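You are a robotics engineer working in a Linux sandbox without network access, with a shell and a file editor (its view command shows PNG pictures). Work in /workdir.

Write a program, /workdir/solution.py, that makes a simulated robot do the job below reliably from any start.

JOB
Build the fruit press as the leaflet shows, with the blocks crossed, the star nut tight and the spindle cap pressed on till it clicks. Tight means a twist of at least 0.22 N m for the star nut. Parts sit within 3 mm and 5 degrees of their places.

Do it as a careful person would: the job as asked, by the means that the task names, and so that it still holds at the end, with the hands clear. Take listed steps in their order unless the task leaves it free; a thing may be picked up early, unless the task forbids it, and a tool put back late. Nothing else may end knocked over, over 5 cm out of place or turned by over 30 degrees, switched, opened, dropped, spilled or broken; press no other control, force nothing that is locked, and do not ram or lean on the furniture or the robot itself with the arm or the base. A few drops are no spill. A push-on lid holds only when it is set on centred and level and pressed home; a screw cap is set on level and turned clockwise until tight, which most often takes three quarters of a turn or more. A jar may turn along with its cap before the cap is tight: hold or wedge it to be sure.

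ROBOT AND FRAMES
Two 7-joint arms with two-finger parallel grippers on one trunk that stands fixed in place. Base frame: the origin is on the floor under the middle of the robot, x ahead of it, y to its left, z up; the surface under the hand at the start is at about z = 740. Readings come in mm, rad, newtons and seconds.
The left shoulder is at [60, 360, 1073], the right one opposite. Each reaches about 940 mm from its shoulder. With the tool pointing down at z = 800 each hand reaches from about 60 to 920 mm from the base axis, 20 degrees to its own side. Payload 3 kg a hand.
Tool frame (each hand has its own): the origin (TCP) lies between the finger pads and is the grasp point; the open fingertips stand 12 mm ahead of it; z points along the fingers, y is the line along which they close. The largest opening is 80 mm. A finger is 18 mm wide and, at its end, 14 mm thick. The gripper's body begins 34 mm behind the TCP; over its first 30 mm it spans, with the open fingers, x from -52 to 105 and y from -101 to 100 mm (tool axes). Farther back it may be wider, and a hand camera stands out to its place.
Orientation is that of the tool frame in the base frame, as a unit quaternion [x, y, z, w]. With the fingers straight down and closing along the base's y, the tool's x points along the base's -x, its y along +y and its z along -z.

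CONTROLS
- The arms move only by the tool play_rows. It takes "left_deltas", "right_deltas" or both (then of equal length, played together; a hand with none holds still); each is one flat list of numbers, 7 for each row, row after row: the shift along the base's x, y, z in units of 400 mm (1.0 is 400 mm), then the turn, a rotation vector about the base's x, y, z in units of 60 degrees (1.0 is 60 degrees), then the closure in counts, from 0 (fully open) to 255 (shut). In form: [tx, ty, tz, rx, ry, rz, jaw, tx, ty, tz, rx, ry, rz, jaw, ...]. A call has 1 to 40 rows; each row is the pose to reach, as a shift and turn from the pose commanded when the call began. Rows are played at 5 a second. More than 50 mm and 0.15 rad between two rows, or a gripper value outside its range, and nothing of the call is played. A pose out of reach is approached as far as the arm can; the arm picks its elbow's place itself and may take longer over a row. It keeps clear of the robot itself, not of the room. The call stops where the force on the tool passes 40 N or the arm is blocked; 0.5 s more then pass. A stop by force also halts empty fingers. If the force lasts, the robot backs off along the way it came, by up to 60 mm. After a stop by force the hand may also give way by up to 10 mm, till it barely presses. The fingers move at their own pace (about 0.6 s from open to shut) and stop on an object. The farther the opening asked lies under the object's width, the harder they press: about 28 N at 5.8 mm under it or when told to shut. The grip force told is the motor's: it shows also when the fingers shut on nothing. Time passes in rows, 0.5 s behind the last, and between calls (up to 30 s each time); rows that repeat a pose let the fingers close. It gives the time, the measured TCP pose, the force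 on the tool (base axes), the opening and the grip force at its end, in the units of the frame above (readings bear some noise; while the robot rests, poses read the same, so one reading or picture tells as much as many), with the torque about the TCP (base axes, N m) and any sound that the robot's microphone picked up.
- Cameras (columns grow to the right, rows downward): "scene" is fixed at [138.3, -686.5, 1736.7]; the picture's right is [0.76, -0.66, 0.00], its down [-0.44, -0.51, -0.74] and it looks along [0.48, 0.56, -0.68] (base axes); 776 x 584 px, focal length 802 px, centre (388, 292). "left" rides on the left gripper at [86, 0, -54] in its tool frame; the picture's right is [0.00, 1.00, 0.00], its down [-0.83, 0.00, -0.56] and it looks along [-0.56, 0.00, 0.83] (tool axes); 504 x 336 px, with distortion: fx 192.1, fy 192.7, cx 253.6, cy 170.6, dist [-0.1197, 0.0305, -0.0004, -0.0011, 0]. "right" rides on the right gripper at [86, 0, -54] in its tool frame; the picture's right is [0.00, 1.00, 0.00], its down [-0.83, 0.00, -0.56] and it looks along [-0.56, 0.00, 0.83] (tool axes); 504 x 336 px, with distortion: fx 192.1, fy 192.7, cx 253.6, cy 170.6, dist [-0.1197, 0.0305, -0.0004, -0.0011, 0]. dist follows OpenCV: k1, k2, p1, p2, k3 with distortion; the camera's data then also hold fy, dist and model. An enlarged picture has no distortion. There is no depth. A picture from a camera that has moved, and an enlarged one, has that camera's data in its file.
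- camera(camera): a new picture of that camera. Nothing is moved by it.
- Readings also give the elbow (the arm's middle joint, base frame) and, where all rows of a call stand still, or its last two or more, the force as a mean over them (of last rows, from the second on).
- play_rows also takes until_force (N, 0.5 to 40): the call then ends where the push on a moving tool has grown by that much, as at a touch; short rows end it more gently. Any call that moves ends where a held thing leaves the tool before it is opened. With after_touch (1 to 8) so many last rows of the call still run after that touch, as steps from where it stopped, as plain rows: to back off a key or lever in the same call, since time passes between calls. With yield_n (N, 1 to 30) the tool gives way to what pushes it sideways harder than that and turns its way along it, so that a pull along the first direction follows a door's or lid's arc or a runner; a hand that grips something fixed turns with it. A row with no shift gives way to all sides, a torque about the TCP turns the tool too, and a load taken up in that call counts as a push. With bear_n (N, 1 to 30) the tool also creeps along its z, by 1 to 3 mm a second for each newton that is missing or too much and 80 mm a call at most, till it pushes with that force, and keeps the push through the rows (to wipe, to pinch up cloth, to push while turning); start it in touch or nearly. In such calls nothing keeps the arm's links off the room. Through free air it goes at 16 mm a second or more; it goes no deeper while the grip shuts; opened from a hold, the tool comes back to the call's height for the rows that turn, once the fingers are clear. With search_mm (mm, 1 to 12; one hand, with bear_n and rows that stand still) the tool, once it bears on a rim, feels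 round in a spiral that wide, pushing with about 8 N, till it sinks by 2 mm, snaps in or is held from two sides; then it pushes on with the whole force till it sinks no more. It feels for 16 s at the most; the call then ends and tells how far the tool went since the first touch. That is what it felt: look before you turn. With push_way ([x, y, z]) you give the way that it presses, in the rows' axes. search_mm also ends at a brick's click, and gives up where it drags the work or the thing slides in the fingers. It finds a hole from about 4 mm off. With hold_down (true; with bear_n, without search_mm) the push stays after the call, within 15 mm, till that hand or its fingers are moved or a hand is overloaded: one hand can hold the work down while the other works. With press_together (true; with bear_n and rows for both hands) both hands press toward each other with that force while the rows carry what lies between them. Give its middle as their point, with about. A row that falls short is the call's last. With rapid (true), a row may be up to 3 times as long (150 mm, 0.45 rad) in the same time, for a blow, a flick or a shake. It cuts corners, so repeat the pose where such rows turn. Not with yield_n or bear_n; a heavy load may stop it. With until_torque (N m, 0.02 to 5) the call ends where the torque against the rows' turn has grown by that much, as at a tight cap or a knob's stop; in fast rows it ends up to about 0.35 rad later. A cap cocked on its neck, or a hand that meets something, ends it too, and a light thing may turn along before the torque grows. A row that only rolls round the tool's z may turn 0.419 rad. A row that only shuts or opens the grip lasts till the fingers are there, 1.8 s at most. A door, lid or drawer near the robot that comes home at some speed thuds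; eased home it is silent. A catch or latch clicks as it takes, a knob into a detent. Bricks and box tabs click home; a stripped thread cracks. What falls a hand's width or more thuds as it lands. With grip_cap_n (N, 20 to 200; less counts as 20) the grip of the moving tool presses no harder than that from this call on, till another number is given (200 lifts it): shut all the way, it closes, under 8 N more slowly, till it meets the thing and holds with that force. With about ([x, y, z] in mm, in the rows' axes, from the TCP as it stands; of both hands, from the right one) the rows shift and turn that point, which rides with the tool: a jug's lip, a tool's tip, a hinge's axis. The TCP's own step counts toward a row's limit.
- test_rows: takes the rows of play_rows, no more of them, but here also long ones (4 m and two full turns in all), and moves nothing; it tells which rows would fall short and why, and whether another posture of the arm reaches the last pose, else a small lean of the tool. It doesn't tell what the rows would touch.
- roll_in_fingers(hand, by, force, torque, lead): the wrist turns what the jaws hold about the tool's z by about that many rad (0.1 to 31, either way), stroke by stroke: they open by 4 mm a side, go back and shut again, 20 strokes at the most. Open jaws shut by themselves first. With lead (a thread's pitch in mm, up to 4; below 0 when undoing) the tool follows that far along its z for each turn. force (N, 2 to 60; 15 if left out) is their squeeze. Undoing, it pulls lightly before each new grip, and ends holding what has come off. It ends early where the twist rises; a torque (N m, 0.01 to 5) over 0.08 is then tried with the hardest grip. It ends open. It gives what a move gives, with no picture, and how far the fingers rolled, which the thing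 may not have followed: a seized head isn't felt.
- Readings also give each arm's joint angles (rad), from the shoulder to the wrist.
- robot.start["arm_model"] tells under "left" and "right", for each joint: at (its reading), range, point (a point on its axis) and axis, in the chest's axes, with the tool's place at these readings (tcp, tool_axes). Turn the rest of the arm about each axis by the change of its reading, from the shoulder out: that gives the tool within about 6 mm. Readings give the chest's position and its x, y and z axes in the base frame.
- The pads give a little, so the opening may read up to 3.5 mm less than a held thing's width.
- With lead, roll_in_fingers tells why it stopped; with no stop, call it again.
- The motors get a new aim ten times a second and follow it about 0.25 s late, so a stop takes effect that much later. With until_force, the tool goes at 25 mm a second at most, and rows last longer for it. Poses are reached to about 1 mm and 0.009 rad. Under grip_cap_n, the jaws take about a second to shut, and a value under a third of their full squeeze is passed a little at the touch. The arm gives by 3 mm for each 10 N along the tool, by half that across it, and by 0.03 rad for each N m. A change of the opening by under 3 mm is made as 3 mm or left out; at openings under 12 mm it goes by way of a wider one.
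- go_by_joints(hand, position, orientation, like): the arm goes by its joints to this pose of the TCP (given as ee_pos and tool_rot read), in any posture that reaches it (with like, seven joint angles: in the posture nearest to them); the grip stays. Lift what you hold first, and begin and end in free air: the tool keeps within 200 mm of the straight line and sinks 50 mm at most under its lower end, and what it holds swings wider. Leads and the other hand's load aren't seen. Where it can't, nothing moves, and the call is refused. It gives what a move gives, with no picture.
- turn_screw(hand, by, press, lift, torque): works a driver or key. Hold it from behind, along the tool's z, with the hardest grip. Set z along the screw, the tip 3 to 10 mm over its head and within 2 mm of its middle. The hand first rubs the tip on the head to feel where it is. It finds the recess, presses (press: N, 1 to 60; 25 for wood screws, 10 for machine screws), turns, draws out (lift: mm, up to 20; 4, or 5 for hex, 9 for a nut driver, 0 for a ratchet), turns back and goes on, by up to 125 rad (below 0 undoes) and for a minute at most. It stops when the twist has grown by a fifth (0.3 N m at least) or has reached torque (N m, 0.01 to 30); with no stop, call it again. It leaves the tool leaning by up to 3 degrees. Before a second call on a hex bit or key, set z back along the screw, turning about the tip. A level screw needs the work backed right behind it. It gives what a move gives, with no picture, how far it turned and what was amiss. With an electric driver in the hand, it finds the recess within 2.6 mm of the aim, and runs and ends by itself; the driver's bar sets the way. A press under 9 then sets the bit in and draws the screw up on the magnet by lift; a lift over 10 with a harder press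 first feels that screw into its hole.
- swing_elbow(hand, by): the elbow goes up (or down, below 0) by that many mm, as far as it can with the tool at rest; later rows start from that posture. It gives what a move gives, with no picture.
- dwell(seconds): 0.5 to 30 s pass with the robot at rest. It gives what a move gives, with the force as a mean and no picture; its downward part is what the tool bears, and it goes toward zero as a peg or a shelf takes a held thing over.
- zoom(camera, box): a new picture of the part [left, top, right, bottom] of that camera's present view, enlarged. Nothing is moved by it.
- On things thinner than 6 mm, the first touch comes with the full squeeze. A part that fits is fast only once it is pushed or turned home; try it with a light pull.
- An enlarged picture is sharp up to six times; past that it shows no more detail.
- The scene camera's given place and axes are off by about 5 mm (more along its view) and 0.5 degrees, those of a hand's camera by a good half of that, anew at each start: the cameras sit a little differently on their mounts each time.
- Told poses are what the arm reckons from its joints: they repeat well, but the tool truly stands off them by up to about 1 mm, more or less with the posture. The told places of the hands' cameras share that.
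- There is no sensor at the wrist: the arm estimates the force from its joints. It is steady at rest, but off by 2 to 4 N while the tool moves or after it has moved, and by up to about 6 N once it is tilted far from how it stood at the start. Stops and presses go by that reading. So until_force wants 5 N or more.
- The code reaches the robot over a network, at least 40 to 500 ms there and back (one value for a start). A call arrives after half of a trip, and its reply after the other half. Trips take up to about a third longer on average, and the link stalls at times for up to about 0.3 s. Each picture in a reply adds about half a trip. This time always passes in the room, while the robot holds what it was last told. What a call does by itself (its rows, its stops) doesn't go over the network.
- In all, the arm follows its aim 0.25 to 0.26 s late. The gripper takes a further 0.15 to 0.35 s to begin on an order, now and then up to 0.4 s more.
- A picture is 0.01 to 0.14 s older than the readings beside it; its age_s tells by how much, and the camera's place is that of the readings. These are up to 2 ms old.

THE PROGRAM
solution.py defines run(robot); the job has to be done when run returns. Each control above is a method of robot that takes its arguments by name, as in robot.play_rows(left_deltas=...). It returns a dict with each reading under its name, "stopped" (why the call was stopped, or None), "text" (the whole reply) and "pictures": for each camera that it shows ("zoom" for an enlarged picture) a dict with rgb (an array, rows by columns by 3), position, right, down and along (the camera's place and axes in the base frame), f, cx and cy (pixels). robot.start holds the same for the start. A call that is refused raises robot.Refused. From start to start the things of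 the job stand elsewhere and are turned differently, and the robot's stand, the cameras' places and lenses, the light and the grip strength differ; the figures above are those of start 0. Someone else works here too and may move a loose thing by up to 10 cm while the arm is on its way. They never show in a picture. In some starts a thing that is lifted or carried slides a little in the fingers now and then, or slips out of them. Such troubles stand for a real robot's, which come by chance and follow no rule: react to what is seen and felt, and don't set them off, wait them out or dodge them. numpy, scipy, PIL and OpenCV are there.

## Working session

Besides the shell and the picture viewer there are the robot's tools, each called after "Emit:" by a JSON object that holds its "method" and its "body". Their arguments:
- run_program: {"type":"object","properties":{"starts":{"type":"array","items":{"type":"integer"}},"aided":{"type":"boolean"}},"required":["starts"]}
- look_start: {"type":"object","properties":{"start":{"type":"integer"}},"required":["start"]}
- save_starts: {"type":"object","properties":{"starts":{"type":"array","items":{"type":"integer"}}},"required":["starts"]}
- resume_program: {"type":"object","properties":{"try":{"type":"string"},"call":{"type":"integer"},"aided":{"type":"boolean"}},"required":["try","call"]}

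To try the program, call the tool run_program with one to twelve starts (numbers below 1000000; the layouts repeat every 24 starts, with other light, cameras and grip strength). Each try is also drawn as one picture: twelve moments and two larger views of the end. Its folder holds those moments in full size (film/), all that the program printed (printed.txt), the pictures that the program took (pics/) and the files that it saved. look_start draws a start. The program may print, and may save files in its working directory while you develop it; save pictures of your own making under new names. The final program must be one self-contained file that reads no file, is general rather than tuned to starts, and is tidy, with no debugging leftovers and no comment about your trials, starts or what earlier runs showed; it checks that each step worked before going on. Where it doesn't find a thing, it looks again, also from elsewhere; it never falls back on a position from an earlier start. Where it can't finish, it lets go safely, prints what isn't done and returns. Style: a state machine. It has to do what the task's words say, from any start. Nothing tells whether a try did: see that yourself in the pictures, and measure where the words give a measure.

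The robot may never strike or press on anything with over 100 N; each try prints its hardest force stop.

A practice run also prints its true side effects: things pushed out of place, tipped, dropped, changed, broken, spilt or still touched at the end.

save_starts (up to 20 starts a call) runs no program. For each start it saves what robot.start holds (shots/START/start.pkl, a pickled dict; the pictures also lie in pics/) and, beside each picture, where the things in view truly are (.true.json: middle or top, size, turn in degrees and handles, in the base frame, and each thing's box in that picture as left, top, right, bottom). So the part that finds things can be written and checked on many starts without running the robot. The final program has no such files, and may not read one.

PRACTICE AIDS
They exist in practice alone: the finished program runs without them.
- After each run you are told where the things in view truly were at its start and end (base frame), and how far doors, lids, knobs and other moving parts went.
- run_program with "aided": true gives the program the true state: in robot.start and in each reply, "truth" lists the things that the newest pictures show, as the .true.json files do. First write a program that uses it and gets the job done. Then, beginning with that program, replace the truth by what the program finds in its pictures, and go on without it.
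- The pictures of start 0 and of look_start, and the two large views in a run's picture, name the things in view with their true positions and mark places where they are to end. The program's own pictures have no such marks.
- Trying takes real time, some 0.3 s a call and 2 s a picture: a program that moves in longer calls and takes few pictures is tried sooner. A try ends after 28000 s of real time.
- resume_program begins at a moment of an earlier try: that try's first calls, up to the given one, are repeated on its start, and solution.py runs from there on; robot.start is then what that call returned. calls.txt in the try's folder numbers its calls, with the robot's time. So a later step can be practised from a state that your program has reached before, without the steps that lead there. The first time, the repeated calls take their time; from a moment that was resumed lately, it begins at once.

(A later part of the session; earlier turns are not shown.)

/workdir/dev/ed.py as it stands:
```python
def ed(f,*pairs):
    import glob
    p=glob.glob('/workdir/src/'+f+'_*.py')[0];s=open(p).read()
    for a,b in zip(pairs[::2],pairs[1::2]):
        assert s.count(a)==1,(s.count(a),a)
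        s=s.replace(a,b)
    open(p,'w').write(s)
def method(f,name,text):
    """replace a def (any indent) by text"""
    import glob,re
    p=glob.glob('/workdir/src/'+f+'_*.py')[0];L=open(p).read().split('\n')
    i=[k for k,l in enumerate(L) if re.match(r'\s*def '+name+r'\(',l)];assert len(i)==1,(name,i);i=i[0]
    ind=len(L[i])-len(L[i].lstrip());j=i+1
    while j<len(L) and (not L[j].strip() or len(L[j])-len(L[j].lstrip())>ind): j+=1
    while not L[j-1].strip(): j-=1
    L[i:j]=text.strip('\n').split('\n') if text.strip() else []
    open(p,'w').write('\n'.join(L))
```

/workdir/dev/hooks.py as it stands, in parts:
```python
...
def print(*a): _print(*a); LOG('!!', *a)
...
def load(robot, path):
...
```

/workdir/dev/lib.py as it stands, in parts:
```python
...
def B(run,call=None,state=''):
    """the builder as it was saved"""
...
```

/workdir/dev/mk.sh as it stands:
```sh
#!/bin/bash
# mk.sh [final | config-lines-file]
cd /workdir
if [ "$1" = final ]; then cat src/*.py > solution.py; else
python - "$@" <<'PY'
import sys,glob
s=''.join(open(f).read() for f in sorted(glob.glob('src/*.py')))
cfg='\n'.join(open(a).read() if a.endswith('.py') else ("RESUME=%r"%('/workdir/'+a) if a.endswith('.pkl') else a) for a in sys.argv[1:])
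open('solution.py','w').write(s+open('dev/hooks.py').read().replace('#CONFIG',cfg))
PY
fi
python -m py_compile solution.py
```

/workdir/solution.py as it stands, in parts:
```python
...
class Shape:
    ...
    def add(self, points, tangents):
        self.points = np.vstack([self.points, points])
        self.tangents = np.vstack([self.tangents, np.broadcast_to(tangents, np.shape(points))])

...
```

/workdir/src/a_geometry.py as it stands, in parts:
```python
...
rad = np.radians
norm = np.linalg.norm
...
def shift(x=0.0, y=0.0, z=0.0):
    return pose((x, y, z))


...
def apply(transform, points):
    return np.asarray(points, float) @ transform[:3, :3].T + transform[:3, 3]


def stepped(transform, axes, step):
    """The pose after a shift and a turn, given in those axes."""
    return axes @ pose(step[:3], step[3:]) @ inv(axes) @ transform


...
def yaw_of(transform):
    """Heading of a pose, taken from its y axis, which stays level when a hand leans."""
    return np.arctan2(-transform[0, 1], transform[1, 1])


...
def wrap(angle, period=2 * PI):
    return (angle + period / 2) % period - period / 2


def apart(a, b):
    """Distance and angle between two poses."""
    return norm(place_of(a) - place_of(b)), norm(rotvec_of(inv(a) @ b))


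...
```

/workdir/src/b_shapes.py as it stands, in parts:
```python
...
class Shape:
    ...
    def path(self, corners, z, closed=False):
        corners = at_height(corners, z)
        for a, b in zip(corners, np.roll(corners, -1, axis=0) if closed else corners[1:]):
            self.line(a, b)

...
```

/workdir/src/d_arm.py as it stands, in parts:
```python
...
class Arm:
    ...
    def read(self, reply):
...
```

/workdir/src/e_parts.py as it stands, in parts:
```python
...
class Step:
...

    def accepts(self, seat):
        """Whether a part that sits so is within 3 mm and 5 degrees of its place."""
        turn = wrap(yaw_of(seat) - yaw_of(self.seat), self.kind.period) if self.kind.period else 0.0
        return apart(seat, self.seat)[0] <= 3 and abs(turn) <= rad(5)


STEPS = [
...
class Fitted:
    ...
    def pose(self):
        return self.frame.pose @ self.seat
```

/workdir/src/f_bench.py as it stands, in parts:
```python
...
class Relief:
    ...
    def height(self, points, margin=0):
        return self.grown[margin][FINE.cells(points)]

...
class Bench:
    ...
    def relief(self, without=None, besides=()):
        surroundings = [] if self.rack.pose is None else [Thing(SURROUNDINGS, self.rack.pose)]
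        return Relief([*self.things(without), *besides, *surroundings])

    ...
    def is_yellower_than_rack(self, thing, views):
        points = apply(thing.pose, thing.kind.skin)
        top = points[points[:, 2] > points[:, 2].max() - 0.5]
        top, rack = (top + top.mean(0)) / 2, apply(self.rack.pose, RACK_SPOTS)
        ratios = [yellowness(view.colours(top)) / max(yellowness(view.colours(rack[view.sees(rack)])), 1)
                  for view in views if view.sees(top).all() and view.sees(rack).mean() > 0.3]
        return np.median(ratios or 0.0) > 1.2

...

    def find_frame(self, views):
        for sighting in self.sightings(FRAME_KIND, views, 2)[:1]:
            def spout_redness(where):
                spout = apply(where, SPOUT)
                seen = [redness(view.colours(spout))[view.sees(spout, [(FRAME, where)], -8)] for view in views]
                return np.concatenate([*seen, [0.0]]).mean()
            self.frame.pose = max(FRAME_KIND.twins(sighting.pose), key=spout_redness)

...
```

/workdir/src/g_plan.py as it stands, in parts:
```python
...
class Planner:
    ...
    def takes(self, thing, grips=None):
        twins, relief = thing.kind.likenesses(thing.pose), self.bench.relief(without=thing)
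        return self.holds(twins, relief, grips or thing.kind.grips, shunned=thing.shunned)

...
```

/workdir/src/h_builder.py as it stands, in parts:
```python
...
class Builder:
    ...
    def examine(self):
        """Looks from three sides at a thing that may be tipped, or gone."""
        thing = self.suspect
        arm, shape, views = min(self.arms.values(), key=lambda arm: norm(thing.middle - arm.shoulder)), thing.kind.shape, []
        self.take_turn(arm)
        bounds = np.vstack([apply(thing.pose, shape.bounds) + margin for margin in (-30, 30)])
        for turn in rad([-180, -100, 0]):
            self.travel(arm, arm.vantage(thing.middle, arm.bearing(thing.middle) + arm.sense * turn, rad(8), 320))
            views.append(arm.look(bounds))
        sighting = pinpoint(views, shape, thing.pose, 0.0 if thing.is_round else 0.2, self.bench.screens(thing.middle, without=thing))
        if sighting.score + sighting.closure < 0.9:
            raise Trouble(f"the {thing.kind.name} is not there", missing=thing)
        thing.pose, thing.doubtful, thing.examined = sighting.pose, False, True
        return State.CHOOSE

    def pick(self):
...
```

```bash
cd /workdir/dev; cat > q8.py <<'E'
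import pickle,glob,numpy as np,warnings
warnings.simplefilter('ignore')
def credit(c):
    if not c['count']: return 0
    m=sorted((s+k)/2 for s,k,n in zip(c['score'],c['closure'],c['count']) if n>0.5*max(c['count']))
    return (np.mean(m[-2:]) if m else 0)-c['doubt']
def med(x): x=[a for a in x if a==a];return np.median(x) if x else 0
def q(x,p): x=[a for a in x if a==a];return np.percentile(x,p) if x else 0
rules={'old':lambda c:credit(c)*(not c['over'] or med(c['old'])>1.2),'new':lambda c:credit(c)*(not c['over'] or med(c['new'])>1.2),
'old75':lambda c:credit(c)*(not c['over'] or q(c['old'],70)>1.2),'new75':lambda c:credit(c)*(not c['over'] or q(c['new'],70)>1.2),
'soft':lambda c:credit(c)-c['over']*np.clip(1.2-med(c['old']),0,0.3),
'slot':lambda c:credit(c)*(not c['over'] or c['lie']==9 or med(c['old'])>1.2),
'none':credit}
for f in sorted(glob.glob('/tmp/stray_*.pkl')):
    C=pickle.load(open(f,'rb'));row=[]
    for k,r in rules.items():
        t=max([r(c) for c in C if c['miss']<16] or [0]);o=max(r(c) for c in C if c['miss']>=16)
        row.append('%s %.2f/%.2f%s'%(k,t,o,' ' if t>max(o,.5) else '!'))
    print(f[11:-4].ljust(16),' '.join(row))
    best=max([c for c in C if c['miss']<16] or C[:1],key=credit);print('      true lie',best['lie'],'over',best['over'],'doubt %.2f'%best['doubt'],np.round(best['old'],1),np.round(best['new'],1))
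E
python q8.py
```

```text
033_start52_309  old 0.77/0.55  new 0.77/0.55  old75 0.77/0.55  new75 0.77/0.55  soft 0.77/0.67  slot 0.77/0.56  none 0.77/0.91!
      true lie 1 over True doubt 0.00 [1.8 nan 1.8 nan nan nan] [1.8 nan 1.8 nan nan nan]
033_start57_388  old 0.00/0.81! new 0.00/0.81! old75 0.00/0.81! new75 0.00/0.81! soft 0.00/0.81! slot 0.00/0.81! none 0.00/0.88!
      true lie 0 over True doubt 0.00 [1.  1.1 0.5 1.3] [1.  1.2 0.4 1.4]
033_start57_611  old 0.68/0.47  new 0.68/0.47  old75 0.68/0.47  new75 0.68/0.47  soft 0.68/0.58  slot 0.68/0.57  none 0.68/0.88!
      true lie 1 over False doubt 0.15 [1.7 1.6 nan 1.7 2.  nan] [1.7 1.6 nan 1.7 2.  nan]
033_start59_414  old 0.82/0.54  new 0.82/0.54  old75 0.82/0.54  new75 0.82/0.54  soft 0.82/0.54  slot 0.82/0.54  none 0.82/0.68 
      true lie 2 over True doubt 0.00 [1.6 1.3 1.5 1.4] [1.6 1.3 1.5 1.4]
034_start59_208  old 0.99/0.57  new 0.99/0.57  old75 0.99/0.57  new75 0.99/0.57  soft 0.99/0.57  slot 0.99/0.57  none 0.99/0.67 
      true lie 9 over True doubt 0.00 [1.9 1.5 1.8] [1.9 1.5 1.8]
035_start55_122  old 0.64/0.53  new 0.64/0.53  old75 0.64/0.53  new75 0.64/0.53  soft 0.64/0.53  slot 0.64/0.53  none 0.64/0.61 
      true lie 1 over True doubt 0.00 [2.1 1.3 2.2 nan 2.1 1.8] [2.1 1.3 2.3 nan 2.1 1.8]
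038_start60_349  old 0.86/0.54  new 0.86/0.54  old75 0.86/0.54  new75 0.86/0.54  soft 0.86/0.65  slot 0.86/0.54  none 0.86/0.87!
      true lie 2 over True doubt 0.00 [1.5 1.1 1.4 1.4] [1.5 1.1 1.5 1.4]
038_start64_235  old 0.00/0.84! new 0.00/0.84! old75 0.00/0.88! new75 0.00/0.88! soft 0.00/0.85! slot 0.00/0.84! none 0.00/0.88!
      true lie 0 over True doubt 0.00 [1.4 1.1 1.3 0.8] [1.4 1.1 1.3 0.8]
038_start64_440  old 0.95/0.63  new 0.95/0.63  old75 0.95/0.63  new75 0.95/0.63  soft 0.95/0.65  slot 0.95/0.71  none 0.95/0.87 
      true lie 9 over True doubt 0.00 [1.3 1.4 1.3 1.4 1.3 1.5] [1.3 1.4 1.3 1.3 1.3 1.5]
038_start65_234  old 0.68/0.61  new 0.68/0.61  old75 0.68/0.61  new75 0.68/0.61  soft 0.68/0.61  slot 0.68/0.61  none 0.68/0.63 
      true lie 9 over True doubt 0.15 [1.7 1.5 2.1 1.3 1.8 1.6] [1.7 1.5 2.1 1.3 1.8 1.6]
038_start68_231  old 0.86/0.57  new 0.86/0.57  old75 0.86/0.57  new75 0.86/0.57  soft 0.86/0.63  slot 0.86/0.57  none 0.86/0.93!
      true lie 2 over True doubt 0.00 [2.  1.6 2.2 1.4 1.8 1.7] [2.  1.6 2.2 1.4 nan 1.7]
039_start73_337  old 0.69/0.63  new 0.69/0.63  old75 0.69/0.63  new75 0.69/0.63  soft 0.69/0.63  slot 0.69/0.63  none 0.69/0.76!
      true lie 9 over True doubt 0.15 [1.7 1.5 1.6 1.5 nan nan] [1.7 1.5 1.7 1.5 nan nan]
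039_start73_550  old 0.77/0.45  new 0.77/0.45  old75 0.77/0.45  new75 0.77/0.45  soft 0.77/0.61  slot 0.77/0.45  none 0.77/0.83!
      true lie 9 over True doubt 0.15 [1.5 nan 1.2 nan 1.6 nan] [1.5 nan 1.2 nan 1.5 nan]
039_start81_445  old 0.00/0.52! new 0.68/0.52  old75 0.68/0.52  new75 0.68/0.52  soft 0.66/0.58  slot 0.68/0.56  none 0.68/0.84!
      true lie 9 over True doubt 0.15 [1.  1.3 1.  1.4 0.8 1.3] [1.4 1.3 1.4 1.4 1.4 1.4]
039_start81_575  old 0.00/0.58! new 0.63/0.58  old75 0.63/0.58  new75 0.63/0.58  soft 0.58/0.58! slot 0.63/0.58  none 0.63/0.80!
      true lie 9 over True doubt 0.15 [0.9 1.3 1.  1.3 nan nan] [1.4 1.3 1.4 1.3 nan nan]
039_start81_624  old 0.00/0.46! new 0.68/0.46  old75 0.68/0.49  new75 0.68/0.46  soft 0.64/0.59  slot 0.68/0.48  none 0.68/0.84!
      true lie 9 over True doubt 0.15 [0.9 1.3 1.  1.5 0.9 1.3] [1.4 1.3 1.4 1.5 1.4 1.3]
039_start81_700  old 0.38/0.46! new 0.48/0.46! old75 0.48/0.46! new75 0.48/0.46! soft 0.45/0.58! slot 0.48/0.46! none 0.48/0.82!
      true lie 9 over True doubt 0.15 [0.9 1.3 1.  1.3 0.7 1.4] [1.4 1.3 1.4 1.3 1.5 1.4]
039_start85_452  old 0.68/0.52  new 0.68/0.52  old75 0.68/0.52  new75 0.68/0.52  soft 0.68/0.61  slot 0.68/0.52  none 0.68/0.87!
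      true lie 1 over False doubt 0.00 [1.4 nan 1.3 nan 1.5 nan] [1.4 nan 1.3 nan 1.5 nan]
```

```bash
cd /workdir/dev; export OMP_NUM_THREADS=1 OPENBLAS_NUM_THREADS=1; python - <<'E'
from ed import *
ed('f',"return np.median(ratios or 0.0) > 1.2","return np.percentile(ratios or 0.0, 70) > 1.2",
'''    def find_frame(self, views):''','''    def bed(self, thing):
        """Levels a low thing that seems tipped only a little, and keeps it from sinking into what it lies on."""
        up, points = thing.pose[:3, np.argmax(abs(thing.pose[2, :3]))], thing.kind.skin
        level = stepped(thing.pose, shift(*thing.middle), (0, 0, 0, *np.cross(up, (0, 0, np.sign(up[2])))))
        heights = apply(level, points)[:, 2]
        if np.ptp(heights) < 50 and norm(apply(level, points) - apply(thing.pose, points), axis=1).max() < 2.5:
            sunk = self.relief(without=thing).height(thing.middle) + 0.5 - heights.min()
            thing.pose = shift(z=np.clip(sunk, 0, 3)) @ level

    def find_frame(self, views):''')
ed('h','''        thing.pose, thing.doubtful, thing.examined = sighting.pose, False, True
''','''        thing.pose, thing.doubtful, thing.examined = sighting.pose, False, True
        self.bench.bed(thing)
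''')
method('e','accepts','''
    def accepts(self, seat):
        """Whether a part that sits so on the spindle is at most 3 mm over its place and turned by at most 5 degrees."""
        turn = wrap(yaw_of(seat) - yaw_of(self.seat), self.kind.period) if self.kind.period else 0.0
        return seat[2, 3] - self.seat[2, 3] <= 3 and abs(turn) <= rad(5)
''')
E
cat > q9.py <<'E'
from lib import *
import re
# all examined things: what bed() does to them, and whether there is a job
for d in sorted(glob.glob('/workdir/runs/03[5-9]_*')):
    run=os.path.basename(d)
    if not os.path.exists(d+'/st'): continue
    L=open(d+'/log.txt').read()
    for m in re.finditer(r'examined \(([^)]*)\)\n== CHOOSE #(\d+)',L):
        try: b=B(run+'/',int(m[2]),'choose')
        except Exception: continue
        t=b.suspect
        if t is None or t.pose is None: continue
        T=t.pose;z0=apply(T,t.kind.skin)[:,2].min();n0=len(b.planner.takes(t,t.kind.grips+t.kind.shifting_grips));b.bench.bed(t)
        n1=len(b.planner.takes(t,t.kind.grips+t.kind.shifting_grips))
        up=lambda T:np.degrees(np.arccos(min(1,abs(T[2,:3]).max())))
        if n0!=n1 or apart(T,t.pose)[1]>rad(2.5) or apart(T,t.pose)[0]>1.2: print(run,m[2],t.kind.name,'tilt %.1f->%.1f low %.1f->%.1f takes %d->%d'%(up(T),up(t.pose),z0,apply(t.pose,t.kind.skin)[:,2].min(),n0,n1),flush=True)
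E
timeout 500 python q9.py
```

```text
035_start55 170 stave tilt 4.5->0.0 low 749.6->750.7 takes 0->1
035_start55 223 stave tilt 5.1->0.0 low 749.2->750.5 takes 0->1
035_start55 296 stave tilt 2.0->0.0 low 748.7->750.5 takes 0->0
038_start64 610 stave tilt 1.4->0.0 low 738.8->740.5 takes 1->1
038_start68 638 stave tilt 8.1->0.0 low 746.6->751.4 takes 10->10
038_start68 981 stave tilt 8.4->0.0 low 745.7->750.6 takes 11->10
039_start77 185 half plate tilt 0.8->0.0 low 744.3->744.7 takes 8->9
039_start80 187 half plate tilt 0.6->0.0 low 742.7->742.9 takes 8->9
039_start85 523 stave tilt 2.5->0.0 low 738.5->740.5 takes 0->9
039_start85 833 washer tilt 1.6->0.0 low 739.7->740.5 takes 0->1
```

```bash
cd /workdir; dev/mk.sh final; python - <<'E'
import ast,re,collections
s=open('solution.py').read();t=ast.parse(s)
names=collections.Counter(re.findall(r'[A-Za-z_]\w*',re.sub(r'#.*|""".*?"""','',s)))
defs=set()
for n in ast.walk(t):
    if isinstance(n,(ast.FunctionDef,ast.ClassDef)):
        defs.add(n.name)
        if isinstance(n,ast.FunctionDef):
            used={x.id for x in ast.walk(n) if isinstance(x,ast.Name) and isinstance(x.ctx,ast.Load)}
            for a in n.args.args:
                if a.arg not in used and a.arg not in('self','cls'): print('unused arg',n.name,a.arg)
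            for x in ast.walk(n):
                if isinstance(x,ast.Name) and isinstance(x.ctx,ast.Store) and x.id not in used and x.id!='_': print('unused local',n.name,x.id)
    if isinstance(n,ast.Name) and isinstance(n.ctx,ast.Store): defs.add(n.id)
    if isinstance(n,ast.Attribute) and isinstance(n.ctx,ast.Store): defs.add(n.attr)
    if isinstance(n,ast.alias): defs.add(n.asname or n.name)
print([d for d in defs if names[d]<2]); print('longest',max(map(len,s.split('\n'))),sum(len(l)>130 for l in s.split('\n')))
E
sed -n 1,30p src/a_geometry.py; cat src/d_arm.py
```

```text
['drag', 'recover', 'inspect', 'examine', 'choose', 'tighten', 'survey', 'set_down', 'verify', 'calibrate', 'gauge', 'pick']
longest 137 13
"""Builds the fruit press of the leaflet with two arms and their hand cameras.

Lengths are mm, angles rad unless a name says degrees; a pose is a 4 x 4 matrix in the base frame.
"""
from collections import Counter
from dataclasses import dataclass, field
from enum import Enum, auto
from itertools import accumulate

import cv2
import numpy as np
from scipy.optimize import least_squares
from scipy.sparse.csgraph import dijkstra
from scipy.spatial import KDTree
from scipy.spatial.transform import Rotation

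PI = np.pi
rad = np.radians
norm = np.linalg.norm
inv = np.linalg.inv


# ---------------------------------------------------------------------------------------------
# Poses

def pose(position=(0, 0, 0), rotvec=(0, 0, 0)):
    result = np.eye(4)
    result[:3, :3] = Rotation.from_rotvec(rotvec).as_matrix()
    result[:3, 3] = position
    return result
# ---------------------------------------------------------------------------------------------
# Arms

class Trouble(Exception):
    """A step didn't go as planned; perhaps because a thing lies otherwise than was thought, or is gone."""

    def __init__(self, text, suspect=None, missing=None):
        super().__init__(text)
        self.suspect, self.missing = suspect, missing


WRIST_BACK, WRIST_ASIDE, MAX_STRETCH = 206.0, 88.0, 712.0
UPPER_ARM, FOREARM = 326.6, 392.8
LEAST_BEND = -0.33              # between the forearm and the tool
ROLL_RANGE = (-3.65, 2.05)      # of the last joint
ROLL_EXTRA = 0.2                # what the elbow adds at either end
FULL_OPENING = 80.0
SWING_HEIGHT = 1060.0           # where the hand needn't keep to a straight line
FOREARM_SECTION = np.vstack([at_height(circle(62 * np.cos(dip), 16), -62 * np.sin(dip)) for dip in rad([0, 25, 50, 75])])


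class Arm:
    """One arm with its gripper and camera."""

    def __init__(self, robot, side):
        self.robot, self.side = robot, side
        self.model = robot.start["arm_model"][side]
        self.shoulder = np.add(robot.start["chest position"], self.model["point"][0])
        self.sense = 1.0 if side == "left" else -1.0
        self.lens = robot.start["pictures"][side]
        self.mount = np.eye(4)          # the true camera in the told one
        self.calibrated = False
        self.offset = np.zeros(3)       # the camera's account of the TCP less the reading
        self.opening = FULL_OPENING
        self.heard = ""                 # the sounds during this arm's moves
        self.read(robot.start)
        self.home = self.tool

    def read(self, reply):
        self.reply = reply
        self.heard += str(reply.get("heard") or "")
        self.told = pose(reply[self.side + "_ee_pos"], Rotation.from_quat(reply[self.side + "_tool_rot"]).as_rotvec())
        self.joints = np.array(reply[self.side + "_joint angles"])
        self.roll = self.joints[6]
        self.width = reply[self.side + "_grip_width"]
        self.force = np.array(reply[self.side + "_contact_force"])
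        self.torque = np.array(reply[self.side + "_ft_torque"])

    @property
    def tool(self):
        return shift(*self.offset) @ self.told

    @property
    def rest(self):
        return hand_pose((430, self.sense * 420, SWING_HEIGHT), -self.sense * PI / 2)

    @property
    def is_twisted(self):
        """Whether the upper arm or the forearm has rolled over, so that the joints would soon meet their ends."""
        return abs(self.joints[[2, 4]]).max() > 1.65

    def bearing(self, point):
        return np.arctan2(point[1] - self.shoulder[1], point[0] - self.shoulder[0])

    def wrist(self, tools):
        """Where the forearm ends for poses, as long as it is unrolled."""
        axis, ray = tools[..., :3, 2], place_of(tools) - self.shoulder
        return place_of(tools) - WRIST_BACK * axis - WRIST_ASIDE * unit(ray - (ray * axis).sum(-1, keepdims=True) * axis)

    def forearm(self, tool):
        """Points on the forearm's underside, where it lies as low as it can. It bulges toward the other arm."""
        wrist = self.wrist(tool)
        inward = self.sense * unit(np.cross(tool[:3, 2], place_of(tool) - self.shoulder))
        return np.vstack([wrist + along * unit(self.shoulder - wrist) + aside * inward + FOREARM_SECTION
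                          for along in (0, 50, 100, 150) for aside in (0, 75)])

    def posture(self, tools, near=sum(ROLL_RANGE) / 2):
        """Shoulder-to-wrist distance and last joint's angle for poses."""
        wrist = self.wrist(tools)
        x, y = (((wrist - place_of(tools)) * tools[..., :3, axis]).sum(-1) for axis in (0, 1))
        return norm(wrist - self.shoulder, axis=-1), near + wrap(self.sense * np.arctan2(y, x) - near)

    def clockwise_room(self, tool):
        """How far the hand can turn clockwise from a pose."""
        roll = self.posture(tool)[1]
        return roll - ROLL_RANGE[0] if self.side == "left" else ROLL_RANGE[1] - roll

    def strain(self, tools):
        """0 for easy poses, more near the arm's limits and infinite beyond them."""
        stretch, roll = self.posture(tools)
        axis, line = tools[..., :3, 2], unit(self.wrist(tools) - self.shoulder)
        fold = np.clip((FOREARM ** 2 + stretch ** 2 - UPPER_ARM ** 2) / (2 * FOREARM * stretch), -1, 1)
        bend = np.arccos((axis * line).sum(-1)) - np.arccos(fold)
        swing = abs(unit(np.cross(axis, line))[..., 2])
        spare = np.minimum(roll - ROLL_RANGE[0], ROLL_RANGE[1] - roll)
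        strain = (np.maximum(0, 1 - (MAX_STRETCH - stretch) / 40) + np.maximum(0, 1 - spare / 0.25) ** 2
                  + np.maximum(0, 1 - (bend - LEAST_BEND) / 0.18) + 8 * np.maximum(0, swing - 0.65) + abs(tools[..., 2, 1]))
        askew = (axis[..., 2] > -0.4) | (abs(tools[..., 2, 1]) > 0.45) | (swing > 0.85)
        return np.where((stretch > MAX_STRETCH) | (spare < -ROLL_EXTRA) | (bend < LEAST_BEND) | askew, np.inf, strain)

    def drawn_in(self, tool):
        """The pose, drawn level toward the shoulder as far as it takes to reach it."""
        for _ in range(3):
            excess = max(0.0, self.posture(tool)[0] - MAX_STRETCH - 3)
            tool = shift(*excess * unit((self.shoulder - place_of(tool))[:2])) @ tool
        return tool

    def vantage(self, target, yaw, lean, distance, aside=0.0):
        """A pose of about that yaw whose camera has the target that far ahead, and that far toward the picture's top."""
        for _ in range(2):
            tool = hand_pose((0, 0, 0), yaw, lean)
            tool = self.drawn_in(shift(*target - apply(tool @ CAMERA_IN_TOOL, (0, -aside, distance))) @ tool)
            roll = self.posture(tool)[1]
            yaw += self.sense * (np.clip(roll, *ROLL_RANGE) - roll)
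        return tool

    def heading(self, tool, *near):
        """The pose's yaw, unwound as the last joint has to be to get there."""
        rough = self.bearing(place_of(tool)) + self.sense * self.posture(tool, *near)[1]
        return rough + wrap(yaw_of(tool) - rough)

    def between(self, start, goal, pace=40.0, turn_pace=0.13):
        """Evenly spaced poses up to the goal, turning the way that the last joint allows."""
        slight = norm(place_of(goal - start)[:2]) < 50 and apart(start, goal)[1] < 0.3
        yaws = self.heading(start, self.roll), self.heading(goal, self.roll) if slight else self.heading(goal)
        first, last = (pose(rotvec=(0, 0, -yaw)) @ end for yaw, end in zip(yaws, (start, goal)))
        tip = rotvec_of(last @ inv(first))
        distance = norm(place_of(goal) - place_of(start))
        count = int(max(distance / pace, np.hypot(yaws[1] - yaws[0], norm(tip)) / turn_pace)) + 1
        steps = []
        for share in np.arange(1, count + 1) / count:
            step = pose(rotvec=(0, 0, yaws[0] + share * (yaws[1] - yaws[0]))) @ pose(rotvec=share * tip) @ first
            step[:3, 3] = place_of(start) + share * (place_of(goal) - place_of(start))
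            steps.append(self.drawn_in(step))
        return steps

    def play(self, steps, **options):
        """Plays poses as rows. Returns why the arm stopped early, or None."""
        closure, start = 255 * (1 - self.opening / FULL_OPENING), self.tool
        while steps:
            count = 1
            while count < min(len(steps), 40) and apart(start, steps[count])[1] < 2.9:
                count += 1
            batch, steps = steps[:count], steps[count:]
            rows = [float(value) for step in batch for value in
                    (*(place_of(step) - place_of(start)) / 400, *rotvec_of(step @ inv(start)) / (PI / 3), closure)]
            self.read(self.robot.play_rows(**{self.side + "_deltas": rows}, **options))
            start = batch[-1]
            distance, angle = apart(self.tool, start)
            if self.reply["stopped"] or distance > 15 or angle > 0.1:
                return self.reply["stopped"] or "it fell short"
        return None

    def move(self, *goals, pace=40.0, **options):
        steps = []
        for start, goal in zip((self.tool, *goals), goals):
            steps += self.between(start, goal, pace)
            steps.append(steps[-1])
        return self.play(steps, **options)

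    def require(self, stopped):
        if stopped:
            raise Trouble(f"the {self.side} arm stopped on its way: {stopped}")

    def go(self, *goals, **options):
        """A move through free air, which nothing may stop."""
        self.require(self.move(*goals, **options))

    def cruise(self, goal):
        """A long move through free air, in stages, with the elbow kept up."""
        steps = self.between(self.tool, goal)
        for stage in np.array_split(steps, -(-len(steps) // 8)):
            self.require(self.play([*stage, stage[-1]]))
            self.raise_elbow()

    def rise_to(self, height):
        if self.tool[2, 3] < height - 5:
            self.move(shift(z=height - self.tool[2, 3]) @ self.tool, pace=25.0)

    def swing(self, goal=None):
        """Rises and goes by the joints into the plain posture, elbow up and forearm unrolled; on the spot without a goal."""
        self.rise_to(SWING_HEIGHT)
        end = self.tool if goal is None else goal
        plain = (-self.sense * self.bearing(self.wrist(end)), 0.4, 0.0, 1.9, 0.0, 0.7, self.posture(end)[1])
        try:
            self.read(self.robot.go_by_joints(hand=self.side, position=(place_of(end) - self.offset).tolist(),
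                                              orientation=Rotation.from_matrix(end[:3, :3]).as_quat().tolist(),
                                              like=[float(angle) for angle in plain]))
            self.require(self.reply["stopped"])
        except self.robot.Refused:
            self.unroll()
            self.cruise(end)

    def unroll(self):
        """Bends the wrist and steers it round the forearm, with the TCP at rest, till the forearm is right side up."""
        for _ in range(16):
            forearm, bend, roll = self.joints[4:]
            if abs(forearm) < 0.5:
                return
            back = -0.45 * np.sign(forearm) * (bend > 0.2)
            changes = back, np.clip(0.5 - bend, -0.3, 0.3) / 1.5, np.clip(roll - back, *ROLL_RANGE) - roll
            axes = [turn[:3, :3] @ axis for turn, axis in zip(self.link_turns(), self.model["axis"])][4:]
            self.play([pose(place_of(self.tool), share * np.dot(changes, axes)) @ shift(*-place_of(self.tool)) @ self.tool
                       for share in (0.25, 0.5, 0.75, 1, 1)])

    def link_turns(self):
        """How far each link has turned from the arm model's posture."""
        changes = (self.joints - self.model["at"])[:, None] * self.model["axis"]
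        return accumulate((pose(rotvec=change) for change in changes), np.matmul)

    def screw(self, axis, angle, lead, pace, **options):
        """Turns clockwise round an upright axis, sinking by the lead for each turn."""
        turns = np.linspace(0, angle, int(angle / pace) + 2)[1:]
        steps = [upright(axis - (0, 0, lead * turn / (2 * PI)), -turn) @ shift(*-axis) @ self.tool for turn in turns]
        return self.play(steps + 2 * steps[-1:], **options)

    def settle(self, goal, within):
        for _ in range(3):
            if norm(place_of(self.tool - goal) * (1, 1, 0.5)) < within:
                break
            self.go(goal, pace=10.0)

    def raise_elbow(self):
        """Swings the elbow back up if it has drifted round the line from shoulder to wrist, above all outward."""
        line = unit(apply(self.tool, (0, 0, -WRIST_BACK)) - self.shoulder)
        elbow = self.reply[self.side + "_elbow"] - self.shoulder
        aside = elbow - (elbow @ line) * line
        sag = norm(aside) * norm(line[:2]) - aside[2]
        if sag > 30 or (self.sense * np.cross(line, aside)[2] > 50 and self.sense * elbow[1] > 20):
            self.read(self.robot.swing_elbow(hand=self.side, by=float(1.3 * sag + 5)))

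    def set_opening(self, opening, **options):
        self.opening = float(np.clip(opening, 0, FULL_OPENING))
        self.play([self.tool] * 3, **options)

    def spans(self, width):
        """Whether the shut jaws stand as they do on a thing of that width."""
        return width - 4.5 < self.width < width + 2

    def look(self, points, least=28.0):
        """An enlarged picture that holds the given points."""
        height, width = self.lens["rgb"].shape[:2]
        seen = apply(inv(self.tool @ CAMERA_IN_TOOL @ self.mount), points)
        flat = seen[:, :2] / np.maximum(seen[:, 2:], 1.0)
        square = np.minimum((flat ** 2).sum(1, keepdims=True), 3.0)
        k1, k2 = self.lens["dist"][:2]
        pixels = flat * (1 + k1 * square + k2 * square ** 2) * self.lens["f"] + (self.lens["cx"], self.lens["cy"])
        low, high = np.clip([pixels.min(0), pixels.max(0)], 0, (width, height))
        half = np.array([width / height, 1.0])
        half = half * np.clip(((high - low) / 2 / half).max(), least, height / 2 - 0.01)
        middle = np.clip((low + high) / 2, half, (width, height) - half)
        box = [float(value) for value in (*(middle - half), *(middle + half))]
        view = View(self.robot.zoom(camera=self.side, box=box)["pictures"]["zoom"], self.mount, self.width)
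        self.offset = place_of(view.tool) - place_of(self.told)
        return view
```

```bash
cd /workdir; dev/mk.sh; df -h /workdir | tail -1
```

```text
/dev/vda        252G   18G   64G  22% /
```

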